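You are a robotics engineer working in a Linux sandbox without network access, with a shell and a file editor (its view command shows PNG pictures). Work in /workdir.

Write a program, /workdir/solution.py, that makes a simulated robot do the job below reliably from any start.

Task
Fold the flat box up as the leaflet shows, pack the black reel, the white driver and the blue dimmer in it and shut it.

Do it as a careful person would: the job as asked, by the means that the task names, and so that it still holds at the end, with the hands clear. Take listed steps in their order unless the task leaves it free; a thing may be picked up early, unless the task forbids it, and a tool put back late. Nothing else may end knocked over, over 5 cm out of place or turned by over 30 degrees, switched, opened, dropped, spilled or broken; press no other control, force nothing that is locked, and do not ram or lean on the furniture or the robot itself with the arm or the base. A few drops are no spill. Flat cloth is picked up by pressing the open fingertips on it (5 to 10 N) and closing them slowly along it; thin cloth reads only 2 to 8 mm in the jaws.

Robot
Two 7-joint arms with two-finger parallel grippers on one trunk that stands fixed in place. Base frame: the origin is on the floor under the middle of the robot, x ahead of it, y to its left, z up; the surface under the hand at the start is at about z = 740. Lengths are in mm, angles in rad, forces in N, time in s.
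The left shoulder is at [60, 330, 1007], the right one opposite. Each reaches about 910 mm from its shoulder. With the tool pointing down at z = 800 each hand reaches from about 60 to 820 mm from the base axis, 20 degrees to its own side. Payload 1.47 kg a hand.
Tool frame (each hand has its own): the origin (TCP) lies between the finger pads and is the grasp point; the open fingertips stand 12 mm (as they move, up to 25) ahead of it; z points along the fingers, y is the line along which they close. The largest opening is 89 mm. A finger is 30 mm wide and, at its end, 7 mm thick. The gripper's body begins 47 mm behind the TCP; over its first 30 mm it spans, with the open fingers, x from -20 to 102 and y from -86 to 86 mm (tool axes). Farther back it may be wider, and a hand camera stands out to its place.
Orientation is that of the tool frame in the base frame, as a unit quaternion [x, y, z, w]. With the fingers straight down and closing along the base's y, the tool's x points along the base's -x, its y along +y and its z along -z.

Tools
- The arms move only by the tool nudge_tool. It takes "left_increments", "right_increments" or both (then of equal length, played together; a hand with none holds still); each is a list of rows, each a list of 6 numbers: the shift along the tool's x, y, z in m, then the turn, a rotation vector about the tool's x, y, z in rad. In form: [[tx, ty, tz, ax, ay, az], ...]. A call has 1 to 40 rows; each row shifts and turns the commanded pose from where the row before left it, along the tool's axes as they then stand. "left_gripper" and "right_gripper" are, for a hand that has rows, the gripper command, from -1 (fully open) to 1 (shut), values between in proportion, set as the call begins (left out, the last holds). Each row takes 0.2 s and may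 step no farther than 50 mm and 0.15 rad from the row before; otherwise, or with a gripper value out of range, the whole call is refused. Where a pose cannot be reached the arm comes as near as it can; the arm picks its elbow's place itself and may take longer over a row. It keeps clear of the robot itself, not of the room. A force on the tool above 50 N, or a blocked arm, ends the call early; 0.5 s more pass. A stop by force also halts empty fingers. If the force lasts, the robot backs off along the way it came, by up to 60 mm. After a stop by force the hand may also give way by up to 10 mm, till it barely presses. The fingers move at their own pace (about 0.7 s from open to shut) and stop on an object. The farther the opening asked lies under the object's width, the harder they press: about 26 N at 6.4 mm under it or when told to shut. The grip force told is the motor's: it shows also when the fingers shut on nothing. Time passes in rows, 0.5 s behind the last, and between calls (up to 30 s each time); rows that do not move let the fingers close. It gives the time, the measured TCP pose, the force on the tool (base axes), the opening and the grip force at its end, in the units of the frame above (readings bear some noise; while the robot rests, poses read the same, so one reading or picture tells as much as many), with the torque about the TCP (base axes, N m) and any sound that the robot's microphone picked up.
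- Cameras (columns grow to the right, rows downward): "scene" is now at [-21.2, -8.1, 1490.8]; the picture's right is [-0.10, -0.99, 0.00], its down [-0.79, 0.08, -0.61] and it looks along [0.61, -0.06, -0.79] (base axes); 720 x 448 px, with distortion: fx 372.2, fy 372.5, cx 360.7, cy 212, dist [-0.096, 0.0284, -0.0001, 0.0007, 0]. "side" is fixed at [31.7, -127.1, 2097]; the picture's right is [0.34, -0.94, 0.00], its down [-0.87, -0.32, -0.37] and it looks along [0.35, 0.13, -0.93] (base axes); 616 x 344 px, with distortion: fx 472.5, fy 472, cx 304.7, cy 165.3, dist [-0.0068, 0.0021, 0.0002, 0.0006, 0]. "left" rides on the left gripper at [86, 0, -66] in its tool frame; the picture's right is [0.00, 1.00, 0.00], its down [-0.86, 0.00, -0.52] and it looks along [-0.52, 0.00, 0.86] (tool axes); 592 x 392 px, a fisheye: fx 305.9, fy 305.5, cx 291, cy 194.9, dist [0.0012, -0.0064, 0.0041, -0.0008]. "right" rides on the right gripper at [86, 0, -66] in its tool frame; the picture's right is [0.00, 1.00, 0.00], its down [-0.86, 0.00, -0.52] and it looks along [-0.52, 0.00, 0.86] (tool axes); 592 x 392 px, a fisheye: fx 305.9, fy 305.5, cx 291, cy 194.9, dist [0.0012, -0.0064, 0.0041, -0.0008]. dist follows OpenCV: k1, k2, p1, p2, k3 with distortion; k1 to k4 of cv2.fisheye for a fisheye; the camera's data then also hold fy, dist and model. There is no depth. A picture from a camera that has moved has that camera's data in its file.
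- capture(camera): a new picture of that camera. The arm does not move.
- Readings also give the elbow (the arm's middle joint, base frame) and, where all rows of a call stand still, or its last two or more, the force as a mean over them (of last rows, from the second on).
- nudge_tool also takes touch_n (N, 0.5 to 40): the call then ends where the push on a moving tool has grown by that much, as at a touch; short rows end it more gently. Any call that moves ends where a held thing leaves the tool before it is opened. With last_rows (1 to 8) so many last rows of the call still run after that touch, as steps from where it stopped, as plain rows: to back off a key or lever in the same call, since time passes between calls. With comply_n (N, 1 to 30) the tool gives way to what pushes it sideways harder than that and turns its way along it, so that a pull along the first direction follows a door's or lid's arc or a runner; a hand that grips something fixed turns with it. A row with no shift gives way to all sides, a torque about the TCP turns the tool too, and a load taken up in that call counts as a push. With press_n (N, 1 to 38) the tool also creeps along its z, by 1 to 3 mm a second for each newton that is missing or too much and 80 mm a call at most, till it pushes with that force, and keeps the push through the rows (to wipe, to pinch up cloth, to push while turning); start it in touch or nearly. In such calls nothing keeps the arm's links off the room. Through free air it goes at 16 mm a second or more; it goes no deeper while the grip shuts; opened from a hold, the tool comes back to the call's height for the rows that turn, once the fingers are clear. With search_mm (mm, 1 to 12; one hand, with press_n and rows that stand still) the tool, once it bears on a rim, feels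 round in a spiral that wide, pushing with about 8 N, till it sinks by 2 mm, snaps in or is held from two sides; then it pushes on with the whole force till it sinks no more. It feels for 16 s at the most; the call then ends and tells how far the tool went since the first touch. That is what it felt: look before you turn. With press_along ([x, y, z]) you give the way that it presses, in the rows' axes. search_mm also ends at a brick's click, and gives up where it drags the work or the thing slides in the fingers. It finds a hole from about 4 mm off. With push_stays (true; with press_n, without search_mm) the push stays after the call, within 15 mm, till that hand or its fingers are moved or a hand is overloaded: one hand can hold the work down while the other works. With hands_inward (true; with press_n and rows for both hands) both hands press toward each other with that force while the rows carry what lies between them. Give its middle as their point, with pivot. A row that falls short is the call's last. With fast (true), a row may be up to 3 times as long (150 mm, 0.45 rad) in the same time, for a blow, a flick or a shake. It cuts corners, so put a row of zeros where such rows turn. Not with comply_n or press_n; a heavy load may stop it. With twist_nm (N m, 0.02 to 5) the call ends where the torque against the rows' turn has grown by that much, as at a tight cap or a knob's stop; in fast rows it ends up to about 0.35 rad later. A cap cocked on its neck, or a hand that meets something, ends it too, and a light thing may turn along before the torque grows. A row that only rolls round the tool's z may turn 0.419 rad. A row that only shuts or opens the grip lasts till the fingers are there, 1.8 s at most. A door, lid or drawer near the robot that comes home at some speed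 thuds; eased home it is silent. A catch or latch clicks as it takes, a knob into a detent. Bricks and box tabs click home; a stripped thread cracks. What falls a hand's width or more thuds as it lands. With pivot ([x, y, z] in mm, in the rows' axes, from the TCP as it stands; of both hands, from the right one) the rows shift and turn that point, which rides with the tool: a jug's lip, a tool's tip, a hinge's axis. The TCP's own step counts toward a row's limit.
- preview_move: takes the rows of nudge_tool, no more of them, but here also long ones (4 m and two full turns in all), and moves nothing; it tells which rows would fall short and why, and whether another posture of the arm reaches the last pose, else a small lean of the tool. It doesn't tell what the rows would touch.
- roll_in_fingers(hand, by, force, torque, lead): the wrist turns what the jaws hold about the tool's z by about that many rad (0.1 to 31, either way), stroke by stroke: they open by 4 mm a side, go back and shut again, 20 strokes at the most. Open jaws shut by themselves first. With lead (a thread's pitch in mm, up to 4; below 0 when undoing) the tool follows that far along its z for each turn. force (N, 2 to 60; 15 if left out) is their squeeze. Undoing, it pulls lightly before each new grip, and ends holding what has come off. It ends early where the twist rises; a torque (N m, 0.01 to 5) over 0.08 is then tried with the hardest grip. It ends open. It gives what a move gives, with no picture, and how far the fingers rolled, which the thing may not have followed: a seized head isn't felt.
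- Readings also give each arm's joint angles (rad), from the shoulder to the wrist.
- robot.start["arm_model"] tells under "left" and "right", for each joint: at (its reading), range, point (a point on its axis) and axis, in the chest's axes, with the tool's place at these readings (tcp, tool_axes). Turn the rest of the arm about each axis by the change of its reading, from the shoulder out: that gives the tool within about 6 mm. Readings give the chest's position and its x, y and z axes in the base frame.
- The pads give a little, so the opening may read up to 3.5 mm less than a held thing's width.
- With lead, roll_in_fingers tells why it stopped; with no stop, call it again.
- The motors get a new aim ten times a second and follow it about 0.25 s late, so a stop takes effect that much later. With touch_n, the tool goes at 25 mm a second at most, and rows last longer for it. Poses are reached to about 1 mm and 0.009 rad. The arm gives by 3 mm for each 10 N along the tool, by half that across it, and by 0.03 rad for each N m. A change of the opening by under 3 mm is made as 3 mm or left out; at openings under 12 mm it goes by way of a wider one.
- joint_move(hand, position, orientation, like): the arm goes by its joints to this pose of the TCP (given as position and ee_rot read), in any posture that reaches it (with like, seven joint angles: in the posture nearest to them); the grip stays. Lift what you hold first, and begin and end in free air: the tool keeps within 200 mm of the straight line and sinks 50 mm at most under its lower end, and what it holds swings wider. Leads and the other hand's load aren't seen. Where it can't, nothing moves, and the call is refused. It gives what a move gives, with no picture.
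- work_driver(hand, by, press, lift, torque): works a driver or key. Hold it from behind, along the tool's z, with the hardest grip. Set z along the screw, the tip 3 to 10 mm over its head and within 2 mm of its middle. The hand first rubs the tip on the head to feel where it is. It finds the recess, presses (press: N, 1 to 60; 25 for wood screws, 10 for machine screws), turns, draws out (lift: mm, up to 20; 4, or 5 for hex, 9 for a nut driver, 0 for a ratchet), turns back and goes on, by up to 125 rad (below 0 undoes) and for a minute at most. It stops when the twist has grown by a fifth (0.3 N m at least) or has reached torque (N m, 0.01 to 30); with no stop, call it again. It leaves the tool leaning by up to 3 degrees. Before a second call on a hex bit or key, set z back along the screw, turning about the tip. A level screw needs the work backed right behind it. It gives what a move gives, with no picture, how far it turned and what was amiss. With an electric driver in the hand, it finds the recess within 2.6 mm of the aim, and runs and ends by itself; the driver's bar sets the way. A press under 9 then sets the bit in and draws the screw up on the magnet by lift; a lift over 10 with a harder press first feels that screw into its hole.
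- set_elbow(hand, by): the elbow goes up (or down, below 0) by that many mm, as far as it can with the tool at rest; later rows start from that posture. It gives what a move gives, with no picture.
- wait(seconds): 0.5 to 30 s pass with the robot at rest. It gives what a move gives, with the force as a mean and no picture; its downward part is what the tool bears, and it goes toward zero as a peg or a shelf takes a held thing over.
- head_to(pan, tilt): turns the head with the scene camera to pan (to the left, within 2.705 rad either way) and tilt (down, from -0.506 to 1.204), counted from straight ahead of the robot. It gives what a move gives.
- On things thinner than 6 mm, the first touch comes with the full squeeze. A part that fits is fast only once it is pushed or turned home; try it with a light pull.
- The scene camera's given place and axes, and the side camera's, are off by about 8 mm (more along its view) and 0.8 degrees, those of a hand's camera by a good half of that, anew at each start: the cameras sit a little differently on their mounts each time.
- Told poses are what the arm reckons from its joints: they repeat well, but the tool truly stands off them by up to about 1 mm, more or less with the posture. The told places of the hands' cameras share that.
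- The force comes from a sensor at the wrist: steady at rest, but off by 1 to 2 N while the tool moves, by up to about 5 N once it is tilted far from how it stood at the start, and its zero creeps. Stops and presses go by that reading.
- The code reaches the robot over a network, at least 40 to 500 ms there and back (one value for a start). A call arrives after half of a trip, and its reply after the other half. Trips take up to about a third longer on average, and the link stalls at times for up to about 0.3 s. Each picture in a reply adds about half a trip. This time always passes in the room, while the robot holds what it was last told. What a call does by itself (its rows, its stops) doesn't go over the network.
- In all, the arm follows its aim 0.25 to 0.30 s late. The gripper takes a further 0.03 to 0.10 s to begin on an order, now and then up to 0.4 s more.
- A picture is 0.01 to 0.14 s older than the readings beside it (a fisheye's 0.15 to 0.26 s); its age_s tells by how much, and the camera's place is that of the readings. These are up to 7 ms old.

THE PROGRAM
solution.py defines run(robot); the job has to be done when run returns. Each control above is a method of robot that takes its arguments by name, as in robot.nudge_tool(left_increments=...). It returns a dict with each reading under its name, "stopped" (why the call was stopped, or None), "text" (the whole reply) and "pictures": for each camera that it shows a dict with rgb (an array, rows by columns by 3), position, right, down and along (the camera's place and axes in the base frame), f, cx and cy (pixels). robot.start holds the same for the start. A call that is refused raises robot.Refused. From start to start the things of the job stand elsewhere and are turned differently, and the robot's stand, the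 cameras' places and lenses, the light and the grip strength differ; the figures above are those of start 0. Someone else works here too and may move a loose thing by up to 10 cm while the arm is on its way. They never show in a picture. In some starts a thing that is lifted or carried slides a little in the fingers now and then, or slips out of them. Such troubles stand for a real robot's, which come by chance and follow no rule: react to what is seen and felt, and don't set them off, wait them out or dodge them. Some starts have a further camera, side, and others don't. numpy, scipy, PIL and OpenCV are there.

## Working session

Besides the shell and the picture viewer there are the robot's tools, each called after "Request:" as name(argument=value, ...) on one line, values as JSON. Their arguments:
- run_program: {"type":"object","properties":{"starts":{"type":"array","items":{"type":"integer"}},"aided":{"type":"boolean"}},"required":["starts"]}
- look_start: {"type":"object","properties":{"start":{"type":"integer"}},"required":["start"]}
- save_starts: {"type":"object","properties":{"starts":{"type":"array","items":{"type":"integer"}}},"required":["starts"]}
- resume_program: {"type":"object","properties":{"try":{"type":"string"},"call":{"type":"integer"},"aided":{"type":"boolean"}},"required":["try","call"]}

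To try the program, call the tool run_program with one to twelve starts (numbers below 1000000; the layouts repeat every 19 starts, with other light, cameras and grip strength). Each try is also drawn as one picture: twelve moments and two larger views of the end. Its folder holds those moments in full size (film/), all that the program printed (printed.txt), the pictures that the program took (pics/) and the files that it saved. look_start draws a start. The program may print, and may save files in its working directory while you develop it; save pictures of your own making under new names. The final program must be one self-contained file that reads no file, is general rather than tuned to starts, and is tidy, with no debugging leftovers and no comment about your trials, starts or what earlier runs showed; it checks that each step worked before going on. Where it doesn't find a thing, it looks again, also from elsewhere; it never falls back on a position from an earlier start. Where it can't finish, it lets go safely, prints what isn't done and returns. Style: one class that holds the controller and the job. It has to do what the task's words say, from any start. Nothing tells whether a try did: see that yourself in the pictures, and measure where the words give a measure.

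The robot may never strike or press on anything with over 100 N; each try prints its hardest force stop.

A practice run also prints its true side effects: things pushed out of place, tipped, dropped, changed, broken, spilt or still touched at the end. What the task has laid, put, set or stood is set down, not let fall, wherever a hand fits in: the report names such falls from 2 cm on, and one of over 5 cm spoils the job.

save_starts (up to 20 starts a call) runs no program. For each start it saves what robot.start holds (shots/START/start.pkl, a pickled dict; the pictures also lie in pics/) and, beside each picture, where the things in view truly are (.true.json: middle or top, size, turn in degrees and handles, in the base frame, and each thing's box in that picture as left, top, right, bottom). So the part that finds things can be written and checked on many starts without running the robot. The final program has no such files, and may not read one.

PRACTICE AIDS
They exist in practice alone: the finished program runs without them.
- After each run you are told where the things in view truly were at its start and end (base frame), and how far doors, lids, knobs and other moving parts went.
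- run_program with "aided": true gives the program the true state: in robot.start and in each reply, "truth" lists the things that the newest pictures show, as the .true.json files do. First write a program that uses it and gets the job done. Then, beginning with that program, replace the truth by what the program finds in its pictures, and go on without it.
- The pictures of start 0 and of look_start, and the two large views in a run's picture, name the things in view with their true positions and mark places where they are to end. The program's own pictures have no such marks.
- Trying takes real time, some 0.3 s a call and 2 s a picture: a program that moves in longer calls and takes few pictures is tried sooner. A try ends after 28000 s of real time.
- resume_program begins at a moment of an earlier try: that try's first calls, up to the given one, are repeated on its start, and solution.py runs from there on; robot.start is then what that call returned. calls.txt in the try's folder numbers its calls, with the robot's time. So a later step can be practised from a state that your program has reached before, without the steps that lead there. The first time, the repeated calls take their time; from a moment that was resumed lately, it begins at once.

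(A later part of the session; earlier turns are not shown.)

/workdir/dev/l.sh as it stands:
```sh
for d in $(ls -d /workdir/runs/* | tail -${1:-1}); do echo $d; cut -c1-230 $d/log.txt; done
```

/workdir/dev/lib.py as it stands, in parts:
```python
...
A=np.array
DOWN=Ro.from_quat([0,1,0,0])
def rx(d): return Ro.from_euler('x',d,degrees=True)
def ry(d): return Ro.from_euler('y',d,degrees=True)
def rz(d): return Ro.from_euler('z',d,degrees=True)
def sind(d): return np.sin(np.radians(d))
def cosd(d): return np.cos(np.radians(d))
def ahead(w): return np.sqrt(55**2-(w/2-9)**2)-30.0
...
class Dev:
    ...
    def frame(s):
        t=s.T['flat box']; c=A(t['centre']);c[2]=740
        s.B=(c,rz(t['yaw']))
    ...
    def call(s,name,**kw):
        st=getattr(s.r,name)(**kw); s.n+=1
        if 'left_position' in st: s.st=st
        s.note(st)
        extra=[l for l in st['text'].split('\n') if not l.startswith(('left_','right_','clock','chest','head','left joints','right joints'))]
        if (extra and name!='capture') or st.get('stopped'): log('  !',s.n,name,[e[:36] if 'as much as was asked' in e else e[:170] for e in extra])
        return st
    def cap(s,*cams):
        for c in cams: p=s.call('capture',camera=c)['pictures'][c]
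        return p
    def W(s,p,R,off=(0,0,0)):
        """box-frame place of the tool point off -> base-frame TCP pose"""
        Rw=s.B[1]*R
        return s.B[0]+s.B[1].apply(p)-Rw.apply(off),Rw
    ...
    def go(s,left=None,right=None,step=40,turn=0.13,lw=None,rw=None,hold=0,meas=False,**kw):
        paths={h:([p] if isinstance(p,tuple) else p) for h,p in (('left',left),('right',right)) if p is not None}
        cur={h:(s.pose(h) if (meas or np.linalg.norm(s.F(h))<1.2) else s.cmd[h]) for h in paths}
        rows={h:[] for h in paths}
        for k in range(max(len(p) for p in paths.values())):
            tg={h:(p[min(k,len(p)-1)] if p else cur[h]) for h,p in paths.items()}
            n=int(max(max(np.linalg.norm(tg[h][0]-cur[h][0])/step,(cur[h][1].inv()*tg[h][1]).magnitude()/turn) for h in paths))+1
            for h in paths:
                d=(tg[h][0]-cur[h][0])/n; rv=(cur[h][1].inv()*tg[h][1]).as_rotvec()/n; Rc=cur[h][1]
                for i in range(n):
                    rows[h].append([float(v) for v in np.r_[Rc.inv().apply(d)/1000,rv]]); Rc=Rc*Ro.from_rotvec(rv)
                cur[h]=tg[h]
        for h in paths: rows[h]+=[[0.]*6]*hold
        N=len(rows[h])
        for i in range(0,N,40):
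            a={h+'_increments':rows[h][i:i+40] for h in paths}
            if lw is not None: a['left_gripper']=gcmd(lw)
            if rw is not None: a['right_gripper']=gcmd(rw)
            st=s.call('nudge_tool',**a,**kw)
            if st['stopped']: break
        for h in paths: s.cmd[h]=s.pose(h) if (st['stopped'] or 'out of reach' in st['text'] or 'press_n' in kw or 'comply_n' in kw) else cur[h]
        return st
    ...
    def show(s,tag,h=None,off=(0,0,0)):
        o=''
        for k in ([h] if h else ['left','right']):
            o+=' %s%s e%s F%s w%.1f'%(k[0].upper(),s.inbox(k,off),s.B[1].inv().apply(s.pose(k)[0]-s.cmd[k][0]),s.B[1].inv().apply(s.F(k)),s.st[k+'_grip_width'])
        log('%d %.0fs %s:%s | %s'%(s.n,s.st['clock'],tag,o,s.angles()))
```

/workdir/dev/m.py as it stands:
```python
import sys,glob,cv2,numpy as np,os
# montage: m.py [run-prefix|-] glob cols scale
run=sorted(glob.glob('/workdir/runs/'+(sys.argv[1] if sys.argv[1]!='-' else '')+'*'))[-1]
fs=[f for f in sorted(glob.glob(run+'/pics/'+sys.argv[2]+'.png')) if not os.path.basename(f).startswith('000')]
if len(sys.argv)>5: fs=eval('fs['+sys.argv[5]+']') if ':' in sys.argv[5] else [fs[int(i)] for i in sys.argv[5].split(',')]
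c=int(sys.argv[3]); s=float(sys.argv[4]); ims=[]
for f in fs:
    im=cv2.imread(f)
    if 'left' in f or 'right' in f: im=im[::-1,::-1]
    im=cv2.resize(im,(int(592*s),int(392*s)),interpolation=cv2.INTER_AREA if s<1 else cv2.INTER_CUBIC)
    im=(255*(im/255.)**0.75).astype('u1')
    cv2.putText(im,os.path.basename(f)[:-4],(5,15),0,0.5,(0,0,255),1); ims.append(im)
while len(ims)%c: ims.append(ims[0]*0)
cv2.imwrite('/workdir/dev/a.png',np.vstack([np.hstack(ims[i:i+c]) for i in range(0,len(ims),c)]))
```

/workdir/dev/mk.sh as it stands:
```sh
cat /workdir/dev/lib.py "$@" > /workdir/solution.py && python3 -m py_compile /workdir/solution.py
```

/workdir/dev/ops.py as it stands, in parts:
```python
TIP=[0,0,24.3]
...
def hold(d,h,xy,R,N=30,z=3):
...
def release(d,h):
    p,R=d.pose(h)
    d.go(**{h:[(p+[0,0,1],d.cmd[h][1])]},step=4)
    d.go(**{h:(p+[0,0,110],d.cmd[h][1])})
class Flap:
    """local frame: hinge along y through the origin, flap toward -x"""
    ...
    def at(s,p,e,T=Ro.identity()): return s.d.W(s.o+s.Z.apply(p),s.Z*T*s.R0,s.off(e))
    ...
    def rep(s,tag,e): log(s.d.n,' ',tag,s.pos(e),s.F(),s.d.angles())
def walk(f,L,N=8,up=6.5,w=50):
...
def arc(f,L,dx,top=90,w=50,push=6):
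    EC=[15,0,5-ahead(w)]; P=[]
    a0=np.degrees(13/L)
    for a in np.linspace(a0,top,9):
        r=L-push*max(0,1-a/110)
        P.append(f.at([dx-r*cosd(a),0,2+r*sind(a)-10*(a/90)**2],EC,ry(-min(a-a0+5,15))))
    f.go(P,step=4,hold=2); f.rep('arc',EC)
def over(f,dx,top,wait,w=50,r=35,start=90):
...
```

View /workdir/dev/a.png

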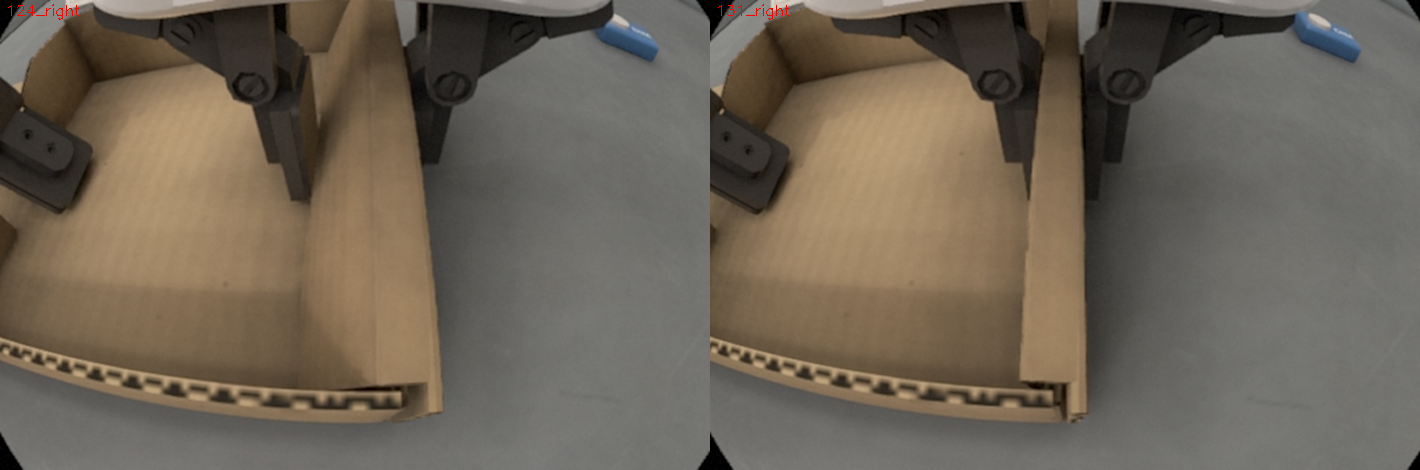

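```bash
cd /workdir
python3 - <<'EOF'
s=open('/workdir/dev/lib.py').read()
s=s.replace("""        return st
    def rel(""","""        if st['stopped'] and 'held thing left' in st['text']:
            import re
            k=i+int(re.search(r'stopped in row (\\d+)',st['text']).group(1))
            j=int(np.searchsorted(ends,k))
            a={h:(p[min(j,len(p)-1):] if p else []) for h,p in paths.items()}
            for h in ('left','right'):
                if h not in a: s.go(**{h:s.cmd[h]},meas=True,hold=1)
            return s.go(**a,step=step,turn=turn,lw=lw,rw=rw,hold=hold,**kw)
        return st
    def rel(""").replace("        rows={h:[] for h in paths}\n","        rows={h:[] for h in paths}; ends=[]\n").replace("                cur[h]=tg[h]\n","                cur[h]=tg[h]\n            ends.append(len(rows[h]))\n")
open('/workdir/dev/lib.py','w').write(s)
EOF
cat >> dev/ops.py <<'EOF'
def wing(d,sx,top,wait):
    R=DOWN if sx>0 else rz(180)*DOWN
    hold(d,'left',(-30*sx,275),rx(-30)*DOWN)
    f=Flap(d,'right',(77*sx,224),0 if sx<0 else 180,R)
    dx=walk(f,42); arc(f,42,dx); over(f,dx,top,wait,r=29)
EOF
cat > dev/e8.py <<'EOF'
def run(robot):
    d=Dev(robot); d.frame(); d.show('start'); h='right'
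    d.go(right=d.rel('right',[0,0,130]),left=d.rel('left',[0,0,130]))
    d.go(right=d.W([0,-250,150],DOWN))
    hold(d,'left',(0,0),DOWN,8)
    d.go(left=d.rel('left',[0,-100,0]),step=10,hold=2); d.show('drag')
    release(d,'left'); d.frame()
    d.go(left=d.W([0,350,200],DOWN),right=d.W([0,100,150],DOWN),rw=50)
    wing(d,1,165,5)
    d.go(right=[d.W([0,100,150],DOWN),d.W([0,60,150],rz(-90)*DOWN),d.W([0,100,150],rz(180)*DOWN)])
    release(d,'left')
    wing(d,-1,165,5)
    d.go(right=[d.W([0,100,150],DOWN),d.W([0,60,150],rz(-90)*DOWN),d.W([0,100,150],rz(180)*DOWN)][::-1])
    release(d,'left')
    d.go(left=d.W([0,380,150],rz(90)*DOWN),lw=50)
    hold(d,'right',(0,200),rx(25)*DOWN)
    f=Flap(d,'left',(0,299),-90,rz(90)*DOWN)
    dx=walk(f,39); arc(f,39,dx)
    d.cap('scene')
    d.show('end')
EOF
sh dev/mk.sh dev/ops.py dev/e8.py
```

```text
(no output)
```

Request:
resume_program(try="runs/020_start7", call=102, aided=true)

```text
start 7: the program ran to its end; ended at 500 s after 106 calls; force stops 0; side effects: kit box lid is still touched; kit box flap is still touched; picture: runs/021_start7/film.png
truly, at the start (base frame, mm): flat box middle [457.0, 28.0, 741.0], turned 5.0 degrees; black reel middle [365.0, -288.0, 748.0], turned -18.0 degrees; flat box inside top [457.0, 30.0, 743.0], turned 5.0 degrees; white driver middle [465.0, -347.0, 749.0], turned 151.0 degrees; blue dimmer middle [636.0, -242.0, 749.0], turned -98.0 degrees; flat box back wall middle [448.0, 139.0, 741.0], turned to -0.0 degrees (shut 90.0, open 0.0); flat box right back ear middle [553.0, 148.0, 741.0], turned to 0.0 degrees (shut 90.0, open 0.0); flat box right side middle [563.0, 38.0, 741.0], turned to 0.0 degrees (shut 90.0, open 0.0); flat box left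 back ear middle [342.0, 130.0, 741.0], turned to 0.0 degrees (shut 90.0, open 0.0); flat box left side middle [351.0, 19.0, 741.0], turned to 0.0 degrees (shut 90.0, open 0.0); flat box lid middle [438.0, 245.0, 741.0], turned to 0.0 degrees (shut 90.0, open 0.0); flat box front wall middle [467.0, -82.0, 741.0], turned to -0.0 degrees (shut 90.0, open 0.0); flat box right lid wing middle [534.0, 256.0, 741.0], turned to 0.0 degrees (shut 90.0, open 0.0); flat box left lid wing middle [343.0, 240.0, 741.0], turned to 0.0 degrees (shut 90.0, open 0.0); flat box wall top middle [469.0, -110.0, 741.0], turned to -0.0 degrees (shut 90.0, open 0.0); flat box right front ear middle [572.0, -75.0, 741.0], turned to -0.0 degrees (shut 90.0, open 0.0)
truly, at the end (base frame, mm): flat box middle [470.0, -53.0, 742.0], turned 5.0 degrees; black reel middle [365.0, -288.0, 748.0], turned -18.0 degrees; flat box inside top [470.0, -52.0, 743.0], turned 5.0 degrees; white driver middle [465.0, -347.0, 749.0], turned 151.0 degrees; blue dimmer middle [636.0, -242.0, 749.0], turned -98.0 degrees; flat box lid flap middle [442.0, 246.0, 761.0], turned to 84.4 degrees (shut 90.0, open 0.0); flat box lid middle [450.0, 163.0, 741.0], turned to 0.0 degrees (shut 90.0, open 0.0); flat box back wall middle [460.0, 58.0, 741.0], turned to -0.0 degrees (shut 90.0, open 0.0); flat box right lid wing middle [545.0, 175.0, 742.0], turned to 0.1 degrees (shut 90.0, open 0.0); flat box left lid wing middle [354.0, 157.0, 742.0], turned to 0.1 degrees (shut 90.0, open 0.0); flat box right back ear middle [516.0, 34.0, 766.0], turned to 91.9 degrees (shut 90.0, open 0.0); flat box left back ear middle [409.0, 22.0, 766.0], turned to 95.0 degrees (shut 90.0, open 0.0); flat box right side middle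 [551.0, -46.0, 766.0], turned to 90.4 degrees (shut 90.0, open 0.0); flat box left side middle [389.0, -61.0, 766.0], turned to 90.4 degrees (shut 90.0, open 0.0); flat box inner wall middle [477.0, -133.0, 767.0], turned to 98.1 degrees (shut 90.0, open 0.0); flat box wall top middle [478.0, -136.0, 791.0], turned to 81.0 degrees (shut 90.0, open 0.0)
truly, parts that move: flat box back wall turns from 90 (shut) to 0 (open) degrees: -0 at the start, -0 to 0.2 on the way, -0 at the end; flat box right back ear turns from 90 (shut) to 0 (open) degrees: 0 at the start, 0 to 92.1 on the way, 91.9 at the end; flat box right side turns from 90 (shut) to 0 (open) degrees: 0 at the start, 0 to 90.4 on the way, 90.4 at the end; flat box left back ear turns from 90 (shut) to 0 (open) degrees: 0 at the start, 0 to 95.2 on the way, 95 at the end; flat box left side turns from 90 (shut) to 0 (open) degrees: 0 at the start, 0 to 90.4 on the way, 90.4 at the end; flat box lid turns from 90 (shut) to 0 (open) degrees: 0 at the start, 0 to 0 on the way, 0 at the end; flat box front wall turns from 90 (shut) to 0 (open) degrees: -0 at the start, -0 to 89.9 on the way, 89.5 at the end; flat box right lid wing turns from 90 (shut) to 0 (open) degrees: 0 at the start, 0 to 0.1 on the way, 0.1 at the end
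```

```bash
cd /workdir && sh dev/l.sh; python3 dev/m.py - '*scene' 1 1.5 -1:
```

```text
/workdir/runs/021_start7
0 284s start: L[-2.3 58.3 24.9] e[0. 0. 0.] F[ 0.9 -0.3  4.2] w0.0 R[ -1.  -83.4  29.7] e[0. 0. 0.] F[0.1 0.4 0.3] w24.5 | box[462, 24, 741] y5 t0 FW=89.5 IW=98.2 LBE=95.1 LFE=89.6 LS=90.4 RBE=92 RS=90.4 WT=80.9
4 292s hold: L[ 0.1 -0.8  3.1] e[ 0.  -0.7  4.1] F[-1.6  1.9  7.9] w0.0 | 
5 295s drag: L[  -0.1 -100.4   27. ] e[-0.1 -0.4  3.7] F[-0.4  3.4  8.5] w0.0 R[   0.6 -249.1  149.7] e[ 0.6  0.9 -0.3] F[-0.3  0.4 -0.1] w24.5 | box[470, -54, 741] y5 t0
15 312s hold: L[-30.  274.9   3.3] e[ 3.4 -2.9 13.8] F[ 2.9 -3.4 28.1] w0.0 | box[470, -54, 742] y5 t0
  ! 16 nudge_tool ['right hand out of reach, approached as far as the arm can: row 5 (row 5: the arm is stretched; short by 19.0 mm and 0.0 rad)']
  ! 17 nudge_tool ['right hand out of reach, approached as far as the arm can: row 23 (row 23: the arm is stretched; short by 4.0 mm and 0.0 rad)']
  ! 18 nudge_tool ['right hand out of reach, approached as far as the arm can: row 11 (row 11: the arm is stretched; short by 4.0 mm and 0.0 rad)']
23   push [-22.4  28.    2.8] [ 2.  -0.5 -3.9] 
24   lift [-20.1 -26.2   2.6] [ 1.5  0.9 -2.3] 
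25   level [-14.9 -25.7   5.8] [-0.4  0.5 -0.1] 
  ! 26 nudge_tool ['right hand out of reach, approached as far as the arm can: row 3 (row 3: the arm is stretched; short by 1.0 mm and 0.07 rad)']
26   arc [-15.    1.2  12.4] [0.  0.3 0.2] 
27   over [47.5  0.2 10.9] [-0.6  0.3  0.4] 
29   off [-23.9   1.   99.5] [-0.3  0.3  0.1] 
  ! 30 nudge_tool ['right hand out of reach, approached as far as the arm can: row 1 (row 1: joint 4 at its end (1 is at the shoulder); short by 12.0 mm and 0.0 rad)']
38 364s hold: L[ 30.  274.5   3.2] e[ 4.9 -2.8 15.1] F[ 2.1 -0.9 28. ] w0.0 | 
  ! 39 nudge_tool ['right hand out of reach, approached as far as the arm can: row 1 (row 1: joint 4 at its end (1 is at the shoulder); short by 7.0 mm and 0.07 rad)']
  ! 40 nudge_tool ['right hand out of reach, approached as far as the arm can: row 3 (row 3: joint 4 at its end (1 is at the shoulder); short by 5.0 mm and 0.035 rad)']
  ! 41 nudge_tool ['right hand out of reach, approached as far as the arm can: row 17 (row 17: joint 7 at its end (1 is at the shoulder); short by 4.0 mm and 0.035 rad)']
  ! 42 nudge_tool ['right hand out of reach, approached as far as the arm can: row 3 (row 3: joint 7 at its end (1 is at the shoulder); short by 4.0 mm and 0.035 rad)']
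  ! 43 nudge_tool ['right hand out of reach, approached as far as the arm can: row 26 (row 26: joint 7 at its end (1 is at the shoulder); short by 3.0 mm and 0.035 rad)']
  ! 44 nudge_tool ['right hand out of reach, approached as far as the arm can: row 30 (row 30: joint 7 at its end (1 is at the shoulder); short by 3.0 mm and 0.035 rad)']
  ! 46 nudge_tool ['right hand out of reach, approached as far as the arm can: row 20 (row 20: joint 7 at its end (1 is at the shoulder); short by 3.0 mm and 0.035 rad)']
  ! 47 nudge_tool ['right hand out of reach, approached as far as the arm can: row 1 (row 1: joint 7 at its end (1 is at the shoulder); short by 4.0 mm and 0.035 rad)']
  ! 48 nudge_tool ['right hand out of reach, approached as far as the arm can: row 8 (row 8: joint 7 at its end (1 is at the shoulder); short by 3.0 mm and 0.035 rad)']
  ! 50 nudge_tool ['right hand out of reach, approached as far as the arm can: row 4 (row 4: joint 7 at its end (1 is at the shoulder); short by 3.0 mm and 0.035 rad)']
  ! 52 nudge_tool ['right hand out of reach, approached as far as the arm can: row 1 (row 1: joint 7 at its end (1 is at the shoulder); short by 3.0 mm and 0.035 rad)']
  ! 53 nudge_tool ['right hand out of reach, approached as far as the arm can: row 1 (row 1: joint 7 at its end (1 is at the shoulder); short by 3.0 mm and 0.035 rad)']
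  ! 54 nudge_tool ['right hand out of reach, approached as far as the arm can: row 1 (row 1: joint 7 at its end (1 is at the shoulder); short by 3.0 mm and 0.035 rad)']
  ! 55 nudge_tool ['right hand out of reach, approached as far as the arm can: row 3 (row 3: joint 7 at its end (1 is at the shoulder); short by 3.0 mm and 0.035 rad)']
55   push [116.7 -15.4  52.9] [-0.1 -0.3 -0. ] 
  ! 56 nudge_tool ['right hand out of reach, approached as far as the arm can: row 7 (row 7: joint 7 at its end (1 is at the shoulder); short by 3.0 mm and 0.035 rad)']
57   lift [ 63.2 -12.1  44.7] [-0.1 -0.4 -0.5] 
  ! 58 nudge_tool ['right hand out of reach, approached as far as the arm can: row 8 (row 8: joint 7 at its end (1 is at the shoulder); short by 3.0 mm and 0.052 rad)']
  ! 59 nudge_tool ['right hand out of reach, approached as far as the arm can: row 26 (row 26: joint 7 at its end (1 is at the shoulder); short by 2.0 mm and 0.052 rad)']
59   level [ 71.5 -25.   43. ] [-0.1 -0.2 -0. ] 
  ! 60 nudge_tool ['right hand out of reach, approached as far as the arm can: row 1 (row 1: joint 7 at its end (1 is at the shoulder); short by 3.0 mm and 0.122 rad)']
60   arc [ 97.2 -30.8  51. ] [-0.  -0.2 -0. ] 
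  ! 61 nudge_tool ['right hand out of reach, approached as far as the arm can: row 1 (row 1: joint 7 at its end (1 is at the shoulder); short by 3.0 mm and 0.122 rad)']
  ! 62 nudge_tool ['right hand out of reach, approached as far as the arm can: row 1 (row 1: joint 7 at its end (1 is at the shoulder); short by 4.0 mm and 0.035 rad)']
  ! 63 nudge_tool ['right hand out of reach, approached as far as the arm can: row 1 (row 1: joint 7 at its end (1 is at the shoulder); short by 4.0 mm and 0.035 rad)']
  ! 64 nudge_tool ['right hand out of reach, approached as far as the arm can: row 1 (row 1: joint 7 at its end (1 is at the shoulder); short by 3.0 mm and 0.017 rad)']
  ! 65 nudge_tool ['right hand out of reach, approached as far as the arm can: row 5 (row 5: joint 7 at its end (1 is at the shoulder); short by 4.0 mm and 0.017 rad)']
  ! 66 nudge_tool ['right hand out of reach, approached as far as the arm can: row 1 (row 1: joint 7 at its end (1 is at the shoulder); short by 4.0 mm and 0.017 rad)']
  ! 67 nudge_tool ['right hand out of reach, approached as far as the arm can: row 1 (row 1: joint 7 at its end (1 is at the shoulder); short by 4.0 mm and 0.017 rad)']
  ! 68 nudge_tool ['right hand out of reach, approached as far as the arm can: row 1 (row 1: joint 7 at its end (1 is at the shoulder); short by 4.0 mm and 0.017 rad)']
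  ! 69 nudge_tool ['right hand out of reach, approached as far as the arm can: row 1 (row 1: joint 7 at its end (1 is at the shoulder); short by 4.0 mm and 0.017 rad)']
  ! 70 nudge_tool ['right hand out of reach, approached as far as the arm can: row 2 (row 2: joint 7 at its end (1 is at the shoulder); short by 6.0 mm and 0.017 rad)']
  ! 71 nudge_tool ['right hand out of reach, approached as far as the arm can: row 1 (row 1: joint 7 at its end (1 is at the shoulder); short by 4.0 mm and 0.017 rad)']
  ! 72 nudge_tool ['right hand out of reach, approached as far as the arm can: row 1 (row 1: joint 7 at its end (1 is at the shoulder); short by 4.0 mm and 0.017 rad)']
  ! 73 nudge_tool ['right hand out of reach, approached as far as the arm can: row 1 (row 1: joint 7 at its end (1 is at the shoulder); short by 3.0 mm and 0.017 rad)']
  ! 74 nudge_tool ['right hand out of reach, approached as far as the arm can: row 1 (row 1: joint 7 at its end (1 is at the shoulder); short by 4.0 mm and 0.017 rad)']
  ! 75 nudge_tool ['right hand out of reach, approached as far as the arm can: row 1 (row 1: joint 7 at its end (1 is at the shoulder); short by 4.0 mm and 0.017 rad)']
  ! 76 nudge_tool ['right hand out of reach, approached as far as the arm can: row 1 (row 1: joint 7 at its end (1 is at the shoulder); short by 3.0 mm and 0.017 rad)']
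  ! 77 nudge_tool ['right hand out of reach, approached as far as the arm can: row 1 (row 1: joint 7 at its end (1 is at the shoulder); short by 3.0 mm and 0.017 rad)']
  ! 78 nudge_tool ['right hand out of reach, approached as far as the arm can: row 5 (row 5: joint 7 at its end (1 is at the shoulder); short by 3.0 mm and 0.017 rad)']
  ! 79 nudge_tool ['right hand out of reach, approached as far as the arm can: row 1 (row 1: joint 7 at its end (1 is at the shoulder); short by 3.0 mm and 0.0 rad)']
  ! 80 nudge_tool ['right hand out of reach, approached as far as the arm can: row 1 (row 1: joint 7 at its end (1 is at the shoulder); short by 3.0 mm and 0.017 rad)']
  ! 81 nudge_tool ['right hand out of reach, approached as far as the arm can: row 1 (row 1: joint 7 at its end (1 is at the shoulder); short by 3.0 mm and 0.017 rad)']
  ! 82 nudge_tool ['right hand out of reach, approached as far as the arm can: row 1 (row 1: joint 7 at its end (1 is at the shoulder); short by 3.0 mm and 0.017 rad)']
  ! 83 nudge_tool ['right hand out of reach, approached as far as the arm can: row 31 (row 31: joint 7 at its end (1 is at the shoulder); short by 3.0 mm and 0.017 rad)']
84   over [143.5 -97.1  26. ] [-0.2 -0.1 -0.5] 
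  ! 86 nudge_tool ['right hand out of reach, approached as far as the arm can: row 1 (row 1: joint 7 at its end (1 is at the shoulder); short by 6.0 mm and 0.122 rad)']
86   off [143.5 -97.1  26. ] [-0.2 -0.1 -0.4] 
  ! 87 nudge_tool ['right hand out of reach, approached as far as the arm can: row 1 (row 1: joint 7 at its end (1 is at the shoulder); short by 8.0 mm and 0.122 rad)']
  ! 88 nudge_tool ['right hand out of reach, approached as far as the arm can: row 1 (row 1: joint 7 at its end (1 is at the shoulder); short by 3.0 mm and 0.122 rad)']
98 484s hold: R[  0.7 200.9   3.3] e[ 3.   4.7 22. ] F[ 0.9  2.1 25.6] w0.0 | box[470, -53, 742] y5 t0
102   push [-41.2  29.6  -0. ] [ 7.9  0.3 -2.1] 
103   lift [-43.9 -25.    0.9] [ 7.  -0.6  0.7] LF=8
104   level [-39.9 -25.8   4.1] [ 6.8 -0.3  1.5] LF=12.9
105   arc [-4.8  2.2 30.1] [ 4.1 -0.7 -2.1] LF=84.4
106 500s end: L[  2.  322.8  43.4] e[2.  2.5 0.4] F[0.7 4.1 2.1] w50.0 R[  0.4 188.2  24.9] e[ 3.   4.  21.9] F[ 0.2  0.2 26.1] w0.0 | 
```

View /workdir/dev/a.png

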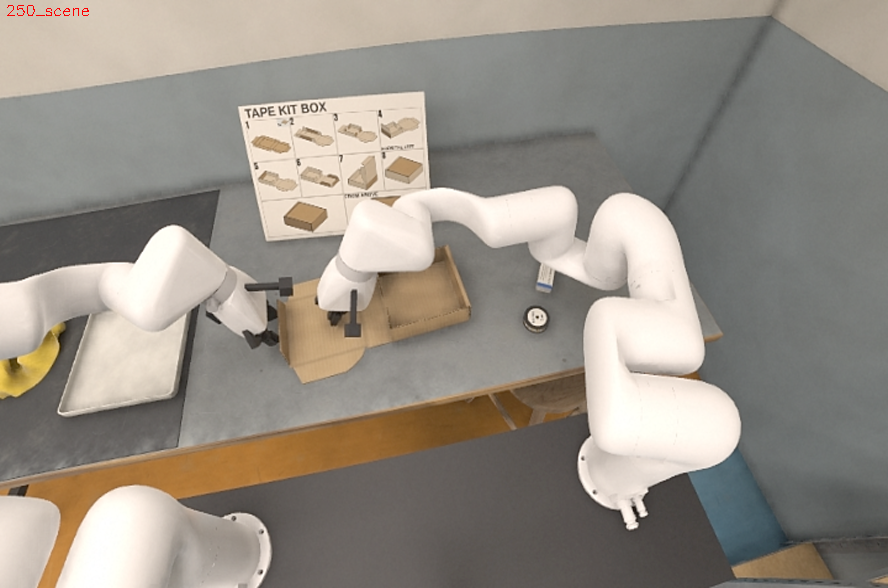

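```bash
cd /workdir
python3 - <<'EOF'
s=open('/workdir/dev/lib.py').read()
s=s.replace("""for e in extra])
""","""for e in extra])
        if 'out of reach' in st['text']:
            s.bad=getattr(s,'bad',0)+1
            if s.bad>2: raise RuntimeError('reach')
""")
open('/workdir/dev/lib.py','w').write(s)
s=open('/workdir/dev/ops.py').read()
s=s[:s.index('def wing')]+'''def wing(d,sx,top,wait):
    R=DOWN if sx>0 else rz(180)*DOWN
    hold(d,'right',(-30*sx,192),rx(28)*DOWN)
    f=Flap(d,'left',(77*sx,243),0 if sx<0 else 180,R)
    dx=walk(f,42,w=46); arc(f,42,dx,w=46); over(f,dx,top,wait,r=29,w=46)
def flap(d,top,wait):
    hold(d,'right',(0,190),rx(33)*DOWN)
    f=Flap(d,'left',(0,299),-90,rz(270)*DOWN)
    dx=walk(f,39); arc(f,39,dx); over(f,dx,top,wait,r=27)
'''
open('/workdir/dev/ops.py','w').write(s)
EOF
cat > dev/e8.py <<'EOF'
def run(robot):
    d=Dev(robot); d.frame(); d.show('start'); h='right'
    d.go(left=d.W([0,350,150],DOWN),right=d.W([0,60,150],DOWN),lw=46)
    wing(d,1,163,3)
    d.go(left=[d.W([0,350,150],DOWN),d.W([0,400,150],rz(90)*DOWN),d.W([0,350,150],rz(180)*DOWN)])
    release(d,'right')
    wing(d,-1,163,3)
    d.go(left=[d.W([0,350,150],rz(180)*DOWN),d.W([0,380,150],rz(270)*DOWN)])
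    release(d,'right')
    flap(d,168,10)
    release(d,'right')
    d.go(left=[d.W([0,400,150],rz(a)*DOWN) for a in (270,180,90,0)],right=d.W([0,-100,150],DOWN))
    d.cap('scene')
    d.show('end')
EOF
sh dev/mk.sh dev/ops.py dev/e8.py
```

```text
(no output)
```

Request:
resume_program(try="runs/021_start7", call=109, aided=true)

```text
start 7: the program ran to its end; ended at 453 s after 64 calls; force stops 0; side effects: none; picture: runs/022_start7/film.png
truly, at the start (base frame, mm): flat box middle [457.0, 28.0, 741.0], turned 5.0 degrees; black reel middle [365.0, -288.0, 748.0], turned -18.0 degrees; flat box inside top [457.0, 30.0, 743.0], turned 5.0 degrees; white driver middle [465.0, -347.0, 749.0], turned 151.0 degrees; blue dimmer middle [636.0, -242.0, 749.0], turned -98.0 degrees; flat box back wall middle [448.0, 139.0, 741.0], turned to -0.0 degrees (shut 90.0, open 0.0); flat box right back ear middle [553.0, 148.0, 741.0], turned to 0.0 degrees (shut 90.0, open 0.0); flat box right side middle [563.0, 38.0, 741.0], turned to 0.0 degrees (shut 90.0, open 0.0); flat box left back ear middle [342.0, 130.0, 741.0], turned to 0.0 degrees (shut 90.0, open 0.0); flat box left side middle [351.0, 19.0, 741.0], turned to 0.0 degrees (shut 90.0, open 0.0); flat box lid middle [438.0, 245.0, 741.0], turned to 0.0 degrees (shut 90.0, open 0.0); flat box front wall middle [467.0, -82.0, 741.0], turned to -0.0 degrees (shut 90.0, open 0.0); flat box right lid wing middle [534.0, 256.0, 741.0], turned to 0.0 degrees (shut 90.0, open 0.0); flat box left lid wing middle [343.0, 240.0, 741.0], turned to 0.0 degrees (shut 90.0, open 0.0); flat box wall top middle [469.0, -110.0, 741.0], turned to -0.0 degrees (shut 90.0, open 0.0); flat box right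 front ear middle [572.0, -75.0, 741.0], turned to -0.0 degrees (shut 90.0, open 0.0)
truly, at the end (base frame, mm): flat box middle [471.0, -53.0, 742.0], turned 5.0 degrees; black reel middle [365.0, -288.0, 748.0], turned -18.0 degrees; flat box inside top [470.0, -52.0, 743.0], turned 5.0 degrees; white driver middle [465.0, -347.0, 749.0], turned 151.0 degrees; blue dimmer middle [636.0, -242.0, 749.0], turned -98.0 degrees; flat box wall top middle [478.0, -136.0, 791.0], turned to 80.9 degrees (shut 90.0, open 0.0); flat box inner wall middle [478.0, -133.0, 767.0], turned to 98.1 degrees (shut 90.0, open 0.0); flat box front wall middle [479.0, -140.0, 766.0], turned to 89.5 degrees (shut 90.0, open 0.0); flat box lid flap middle [444.0, 241.0, 761.0], turned to 99.8 degrees (shut 90.0, open 0.0); flat box right side middle [552.0, -46.0, 766.0], turned to 90.4 degrees (shut 90.0, open 0.0); flat box left side middle [390.0, -61.0, 766.0], turned to 90.4 degrees (shut 90.0, open 0.0); flat box left back ear middle [409.0, 22.0, 766.0], turned to 95.0 degrees (shut 90.0, open 0.0); flat box right back ear middle [517.0, 34.0, 766.0], turned to 91.9 degrees (shut 90.0, open 0.0); flat box right lid wing middle [525.0, 173.0, 760.0], turned to 95.4 degrees (shut 90.0, open 0.0); flat box left lid wing middle [376.0, 159.0, 760.0], turned to 95.6 degrees (shut 90.0, open 0.0); flat box lid middle [451.0, 163.0, 741.0], turned to 0.0 degrees (shut 90.0, open 0.0)
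truly, parts that move: flat box back wall turns from 90 (shut) to 0 (open) degrees: -0 at the start, -0.1 to -0 on the way, -0 at the end; flat box right back ear turns from 90 (shut) to 0 (open) degrees: 0 at the start, 0 to 92 on the way, 91.9 at the end; flat box right side turns from 90 (shut) to 0 (open) degrees: 0 at the start, 0 to 90.4 on the way, 90.4 at the end; flat box left back ear turns from 90 (shut) to 0 (open) degrees: 0 at the start, 0 to 95.1 on the way, 95 at the end; flat box left side turns from 90 (shut) to 0 (open) degrees: 0 at the start, 0 to 90.4 on the way, 90.4 at the end; flat box lid turns from 90 (shut) to 0 (open) degrees: 0 at the start, 0 to 0.1 on the way, 0 at the end; flat box front wall turns from 90 (shut) to 0 (open) degrees: -0 at the start, -0 to 89.5 on the way, 89.5 at the end; flat box right lid wing turns from 90 (shut) to 0 (open) degrees: 0 at the start, 0 to 163.8 on the way, 95.4 at the end
```

```bash
cd /workdir && sh dev/l.sh
```

```text
/workdir/runs/022_start7
0 297s start: L[ -0.8 -21.2 137.4] e[0. 0. 0.] F[ 0.2 -0.6 -0.2] w0.0 R[  -0.6 -170.7  149.5] e[0. 0. 0.] F[-0.3  0.3 -0.1] w24.5 | box[470, -54, 742] y5 t0 FW=89.5 IW=98.2 LBE=95 LFE=89.6 LS=90.4 RBE=91.9 RS=90.4 WT=80.9
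8 312s hold: R[-29.  192.8   3.4] e[ 4.3  6.8 19.8] F[-0.2  0.2 27.5] w0.0 | 
12   push [-39.7  24.4   1.6] [ 8.4 -1.8  0.6] RW=2.3
13   lift [-42.  -25.5   2.7] [ 7.7 -1.3  2. ] RW=9.7
14   level [-37.5 -27.    5.3] [6.9 0.6 2.4] box[471, -53, 742] y6 t0 RW=13.4
15   arc [-0.5  0.1 34.9] [ 5.4  0.  -2.2] RW=89
17   over [29.6 -0.1 10.9] [ 1.9 -0.5 -3.7] RW=163.2
19   off [-23.7  -0.3 100. ] [-0.  -0.4 -0. ] RW=95.4
29 361s hold: R[ 30.2 192.2   3.3] e[ 4.1  5.9 20.2] F[-0.7 -0.8 27.3] w0.0 | 
33   push [-40.   25.9   0.5] [ 9.4  0.9 -3.6] 
34   lift [-41.6 -22.7   0.7] [ 7.8 -0.3 -0.1] box[471, -52, 742] y6 t0 LW=7.5
35   level [-38.4 -23.6   3.9] [5.5 0.  2.3] LW=12
36   arc [ 0.2 -0.3 33.5] [ 5.7  0.4 -3.3] box[471, -52, 742] y5 t0 LW=89.3
38   over [29.9 -0.5 11.4] [ 2.3 -1.  -3.5] LW=163.4
40   off [-25.2   0.8  99.3] [-0.1  0.6 -0. ] LW=95.6
50 407s hold: R[  0.4 190.6   3.6] e[ 3.6  7.2 20.3] F[-0.   0.6 27.9] w0.0 | box[471, -53, 742] y5 t0
53   push [-41.3  27.1   0.6] [ 7.1 -1.2 -1.1] 
54   lift [-43.7 -26.6   1. ] [ 7.1 -2.7  0.9] LF=8.4
55   level [-39.7 -27.7   4.9] [ 7.7 -1.6  1.2] LF=13.8
56   arc [-4.2 -0.1 29.8] [ 4.6 -0.3 -2.4] LF=85.5
57   over [23.9 -0.6  9.2] [ 0.9  0.2 -3.3] LF=166
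59   off [-24.4  -0.7 100.1] [-0.4 -0.3 -0. ] LF=99.8
64 453s end: L[  0.3 399.9 150. ] e[ 0.3 -0.1  0. ] F[ 0.2 -0.4  0. ] w49.7 R[  1.1 -99.3 149.2] e[ 1.1  0.7 -0.8] F[ 0.1 -0.1  0.3] w0.0 | 
```

```bash
cd /workdir
cat >> dev/ops.py <<'EOF'
def pinch_front(d):
    d.go(right=[d.W([0,-83,110],DOWN,TIP),d.W([0,-83,12],DOWN,TIP)],rw=30,hold=1)
    d.go(right=[],rw=0,hold=4); d.show('pinch','right',TIP); d.frame()
def unpinch(d):
    d.go(right=[],rw=30,hold=3)
    d.go(right=[d.W([0,-83,110],DOWN,TIP)])
def lidpt(b,l,r):
    """point on the lid's outer face, r from the lid hinge"""
    a=b+l
    return A([0,86.5+49.3*cosd(b)+r*cosd(a)+1.5*sind(a),1.5+49.3*sind(b)+r*sind(a)-1.5*cosd(a)])
def raise_lid(d):
    w=70; L=214
    f=Flap(d,'left',(0,86.5),-90,rz(270)*DOWN)
    dx=walk(f,L,w=w,N=6)
    EC=[15,0,5-ahead(w)]; E=[15,0,-ahead(w)]; P=[]
    for a in np.linspace(3.5,90,14):
        r=L-6*min(1,a/5)-6*a/90
        P.append(f.at([dx*cosd(a)-r*cosd(a),0,2+r*sind(a)-10*(a/90)**2],EC,ry(-min(a+1,15))))
    f.go(P[:3],step=5,hold=2); f.rep('arc',EC)
    f.go(P[3:],step=10,hold=2); f.rep('arc',EC)
    p=lidpt(90,25,135)
    f.go(f.at([86.5-p[1],0,p[2]],E,ry(-15)),step=8,hold=2); f.rep('25',E)
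    d.cap('scene')
    d.call('wait',seconds=15)
    f.go([P[-1],f.at([-160,0,200],E)],step=15,hold=2); f.rep('off',E)
def shut(d):
    R=rx(-25)*DOWN; E=[0,-4,24.3]
    hold(d,'right',(0,-83),rx(45)*DOWN,20,z=52.5)
    d.go(left=[d.W([0,290,200],R,E),d.W(lidpt(35,0,135),R,E)],lw=0)
    d.go(left=[d.W(lidpt(b,l,135),R,E) for b,l in ((50,10),(60,15),(75,20),(90,25))],step=10,hold=2); d.show('l25')
    d.go(left=[d.W(lidpt(90,l,135),R,E) for l in (35,45,55,65)],step=10,hold=2); d.show('l65')
    d.cap('scene')
    d.go(right=[d.W([0,-86,60],rx(45)*DOWN,TIP),d.W([0,-160,70],rx(45)*DOWN,TIP)],step=10); d.show('free')
    for l in (72,78,84,90,92):
        d.go(left=d.W(lidpt(90,l,135),R,E),step=4,hold=2); d.show('l%d'%l,'left',E)
    d.cap('scene','right')
    d.call('wait',seconds=30); d.show('w')
    d.go(left=d.rel('left',[0,0,30]),step=4,hold=2); d.show('up')
    d.go(left=d.rel('left',[0,100,150]),hold=2); d.show('up')
    d.call('wait',seconds=20); d.show('w')
EOF
cat > dev/e9.py <<'EOF'
def run(robot):
    d=Dev(robot); d.frame(); d.show('start'); h='right'
    d.go(left=[d.W([0,400,150],rz(a)*DOWN) for a in (90,180,270)])
    pinch_front(d)
    raise_lid(d)
    unpinch(d)
    d.go(left=[d.W([0,350,250],rz(a)*DOWN) for a in (270,180,90,0)])
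    d.show('raised')
    shut(d)
    d.cap('scene')
    d.show('end')
EOF
sh dev/mk.sh dev/ops.py dev/e9.py
```

```text
(no output)
```

Request:
resume_program(try="runs/022_start7", call=173, aided=true)

```text
start 7: the program ran to its end; ended at 614 s after 41 calls; force stops 0; side effects: none; picture: runs/023_start7/film.png
truly, at the start (base frame, mm): flat box middle [457.0, 28.0, 741.0], turned 5.0 degrees; black reel middle [365.0, -288.0, 748.0], turned -18.0 degrees; flat box inside top [457.0, 30.0, 743.0], turned 5.0 degrees; white driver middle [465.0, -347.0, 749.0], turned 151.0 degrees; blue dimmer middle [636.0, -242.0, 749.0], turned -98.0 degrees; flat box back wall middle [448.0, 139.0, 741.0], turned to -0.0 degrees (shut 90.0, open 0.0); flat box right back ear middle [553.0, 148.0, 741.0], turned to 0.0 degrees (shut 90.0, open 0.0); flat box right side middle [563.0, 38.0, 741.0], turned to 0.0 degrees (shut 90.0, open 0.0); flat box left back ear middle [342.0, 130.0, 741.0], turned to 0.0 degrees (shut 90.0, open 0.0); flat box left side middle [351.0, 19.0, 741.0], turned to 0.0 degrees (shut 90.0, open 0.0); flat box lid middle [438.0, 245.0, 741.0], turned to 0.0 degrees (shut 90.0, open 0.0); flat box front wall middle [467.0, -82.0, 741.0], turned to -0.0 degrees (shut 90.0, open 0.0); flat box right lid wing middle [534.0, 256.0, 741.0], turned to 0.0 degrees (shut 90.0, open 0.0); flat box left lid wing middle [343.0, 240.0, 741.0], turned to 0.0 degrees (shut 90.0, open 0.0); flat box wall top middle [469.0, -110.0, 741.0], turned to -0.0 degrees (shut 90.0, open 0.0); flat box right front ear middle [572.0, -75.0, 741.0], turned to -0.0 degrees (shut 90.0, open 0.0)
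truly, at the end (base frame, mm): flat box middle [472.0, -55.0, 741.0], turned 4.0 degrees; black reel middle [365.0, -288.0, 748.0], turned -18.0 degrees; flat box inside top [472.0, -54.0, 743.0], turned 4.0 degrees; white driver middle [465.0, -347.0, 749.0], turned 151.0 degrees; blue dimmer middle [636.0, -242.0, 749.0], turned -98.0 degrees; flat box lid flap middle [469.0, -11.0, 924.0], turned to 99.4 degrees (shut 90.0, open 0.0); flat box wall top middle [479.0, -139.0, 791.0], turned to 82.0 degrees (shut 90.0, open 0.0); flat box front wall middle [479.0, -142.0, 766.0], turned to 89.5 degrees (shut 90.0, open 0.0); flat box inner wall middle [479.0, -135.0, 767.0], turned to 97.1 degrees (shut 90.0, open 0.0); flat box left front ear middle [427.0, -143.0, 766.0], turned to 89.6 degrees (shut 90.0, open 0.0); flat box lid middle [465.0, 34.0, 857.0], turned to 57.0 degrees (shut 90.0, open 0.0); flat box left lid wing middle [392.0, 9.0, 854.0], turned to 95.5 degrees (shut 90.0, open 0.0); flat box right lid wing middle [542.0, 21.0, 854.0], turned to 95.3 degrees (shut 90.0, open 0.0); flat box right side middle [553.0, -49.0, 766.0], turned to 90.4 degrees (shut 90.0, open 0.0); flat box left side middle [391.0, -62.0, 766.0], turned to 90.4 degrees (shut 90.0, open 0.0); flat box left back ear middle [412.0, 24.0, 766.0], turned to 89.2 degrees (shut 90.0, open 0.0)
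truly, parts that move: flat box back wall turns from 90 (shut) to 0 (open) degrees: -0 at the start, -0.1 to 90.6 on the way, 86.9 at the end; flat box right back ear turns from 90 (shut) to 0 (open) degrees: 0 at the start, 0 to 91.9 on the way, 91.8 at the end; flat box right side turns from 90 (shut) to 0 (open) degrees: 0 at the start, 0 to 90.4 on the way, 90.4 at the end; flat box left back ear turns from 90 (shut) to 0 (open) degrees: 0 at the start, 0 to 95 on the way, 89.2 at the end; flat box left side turns from 90 (shut) to 0 (open) degrees: 0 at the start, 0 to 90.4 on the way, 90.4 at the end; flat box lid turns from 90 (shut) to 0 (open) degrees: 0 at the start, 0 to 92 on the way, 57 at the end; flat box front wall turns from 90 (shut) to 0 (open) degrees: -0 at the start, -0 to 90.1 on the way, 89.5 at the end; flat box right lid wing turns from 90 (shut) to 0 (open) degrees: 0 at the start, 0 to 163.8 on the way, 95.3 at the end
```

```bash
cd /workdir && sh dev/l.sh; python3 dev/m.py - '*' 3 0.8 -5:
```

```text
/workdir/runs/023_start7
0 453s start: L[  0.3 400.  150.3] e[0. 0. 0.] F[ 0.3 -0.3  0.1] w49.7 R[  1.  -99.4 149.1] e[0. 0. 0.] F[ 0.1 -0.2  0.3] w0.0 | box[471, -53, 742] y5 t0 FW=89.5 IW=98.1 LBE=95 LFE=89.6 LW=95.6 LS=90.4 LF=99.8 RBE=91.9 RW=95.4 RS=
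3 465s pinch: R[ -0.  -82.5  12. ] e[-0.  -0.1  0.1] F[-0.6 -0.   0.1] w9.4 | box[471, -52, 742] y5 t0 IW=98.8 WT=81.7
8   push [-209.7   37.6    0.7] [ 5.4 -0.8 -0.3] box[472, -55, 742] y5 t0
9   lift [-213.6  -36.1    2.1] [ 5.7 -1.  -0.2] box[472, -56, 742] y5 t0 LID=1.6
10   level [-208.5  -38.     5.1] [ 6.3  0.1 -0.3] LID=2.5
11   arc [-196.5    0.5   62. ] [ 5.5 -0.5 -1.7] box[473, -56, 742] y5 t0 LID=12.7
12   arc [ -0.9  -0.1 194. ] [ 0.8 -0.6 -0.6] box[471, -52, 742] y5 t0 LID=40.1
13   25 [ 55.6   0.  173.9] [ 0.4 -0.4 -0.7] box[471, -53, 742] y5 t0 BW=77.1 LID=41.6
16   off [-159.3    0.7  200.7] [-0.4 -0.4 -0.1] box[471, -52, 742] y5 t0 LID=19.1
20 524s raised: L[  0.4 349.9 250. ] e[ 0.4 -0.1  0. ] F[ 0.2 -0.2 -0.2] w69.6 R[  0.8 -82.9 134.5] e[0.8 0.1 0.2] F[-0.3  0.1 -0.3] w30.4 | box[471, -53, 741] y5 t0 BW=35 IW=97.2
24 532s hold: R[ -0.1 -82.5  53.7] e[1.4 1.6 9.2] F[-0.4  0.2 18.1] w0.0 | box[471, -53, 742] y5 t0
26 540s l25: L[  1.7  44.5 193.5] e[ 1.7 -0.2 -0.6] F[0.4 0.4 0.5] w0.0 R[  0.4 -99.2  70.6] e[1.8 1.2 9.1] F[-0.4 -0.7 17.9] w0.0 | box[472, -53, 742] y5 t0 BW=82.9 LID=34.6
27 543s l65: L[ -0.7 -21.  129.6] e[-0.7  0.3  0.1] F[0.7 0.4 1. ] w0.0 R[  0.5 -99.2  70.6] e[1.9 1.2 9.1] F[-0.2 -0.6 17.9] w0.0 | BW=90.6 LID=64.1
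29 547s free: L[ -0.7 -21.1 129.2] e[-0.7  0.2 -0.3] F[0.7 0.1 1.1] w0.0 R[  -0.3 -177.1   87.4] e[-0.3  0.   0.2] F[ 0.9 -0.2 -0.4] w0.0 | box[472, -52, 741] y5 t0
30 549s l72: L[ -0.6 -41.3  93.4] e[-0.5  0.2 -0.6] F[ 0.9 -0.2  1.2] w0.0 | box[472, -54, 741] y5 t0 LID=71.7
31 551s l78: L[ -0.7 -45.4  80. ] e[-0.5 -0.1 -0.4] F[ 0.9 -0.4  1.2] w0.0 | box[472, -55, 741] y5 t0 LID=77.9
32 553s l84: L[ -0.7 -47.6  66. ] e[-0.5  0.  -0.4] F[ 0.9 -0.2  1. ] w0.0 | LID=84.5
33 555s l90: L[ -0.6 -49.   51.6] e[-0.5 -0.4 -0.7] F[ 0.8 -0.5  1.1] w0.0 | LID=91.1
34 556s l92: L[ -0.9 -49.1  49.3] e[-0.8 -0.5  1.7] F[0.4 0.8 3.9] w0.0 | LID=92
37 588s w: L[ -0.7 -35.2  69.6] e[-0.7 -0.6  1.7] F[0.6 0.6 3.5] w0.0 R[  -0.2 -176.9   87.2] e[-0.2  0.3  0. ] F[ 1.1 -0.1 -0.5] w0.0 | box[472, -56, 741] y5 t0
38 590s up: L[ -0.5 -34.4  97.7] e[-0.5  0.2 -0.2] F[0.8 0.  0.6] w0.0 R[  -0.2 -176.9   87.2] e[-0.2  0.3  0. ] F[ 1.1 -0.1 -0.6] w0.0 | box[472, -55, 741] y4 t0 BW=86.9 LID=83.3
39 592s up: L[ -0.1  64.8 247.8] e[-0.1 -0.7 -0.1] F[ 0.8 -0.2  0.2] w0.0 R[  -0.3 -177.1   87.2] e[-0.3  0.   0. ] F[ 1.  -0.3 -0.5] w0.0 | LBE=89.2 LID=57
40 613s w: L[  0.   64.7 247.8] e[ 0.  -0.7 -0.1] F[ 0.6 -0.3  0.2] w0.0 R[  -0.3 -177.2   87.2] e[-0.3 -0.1  0. ] F[ 1.  -0.2 -0.5] w0.0 | 
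41 613s end: L[  0.   64.7 247.8] e[ 0.  -0.7 -0.1] F[ 0.6 -0.3  0.2] w0.0 R[  -0.3 -177.2   87.2] e[-0.3 -0.1  0. ] F[ 1.  -0.2 -0.5] w0.0 | 
```

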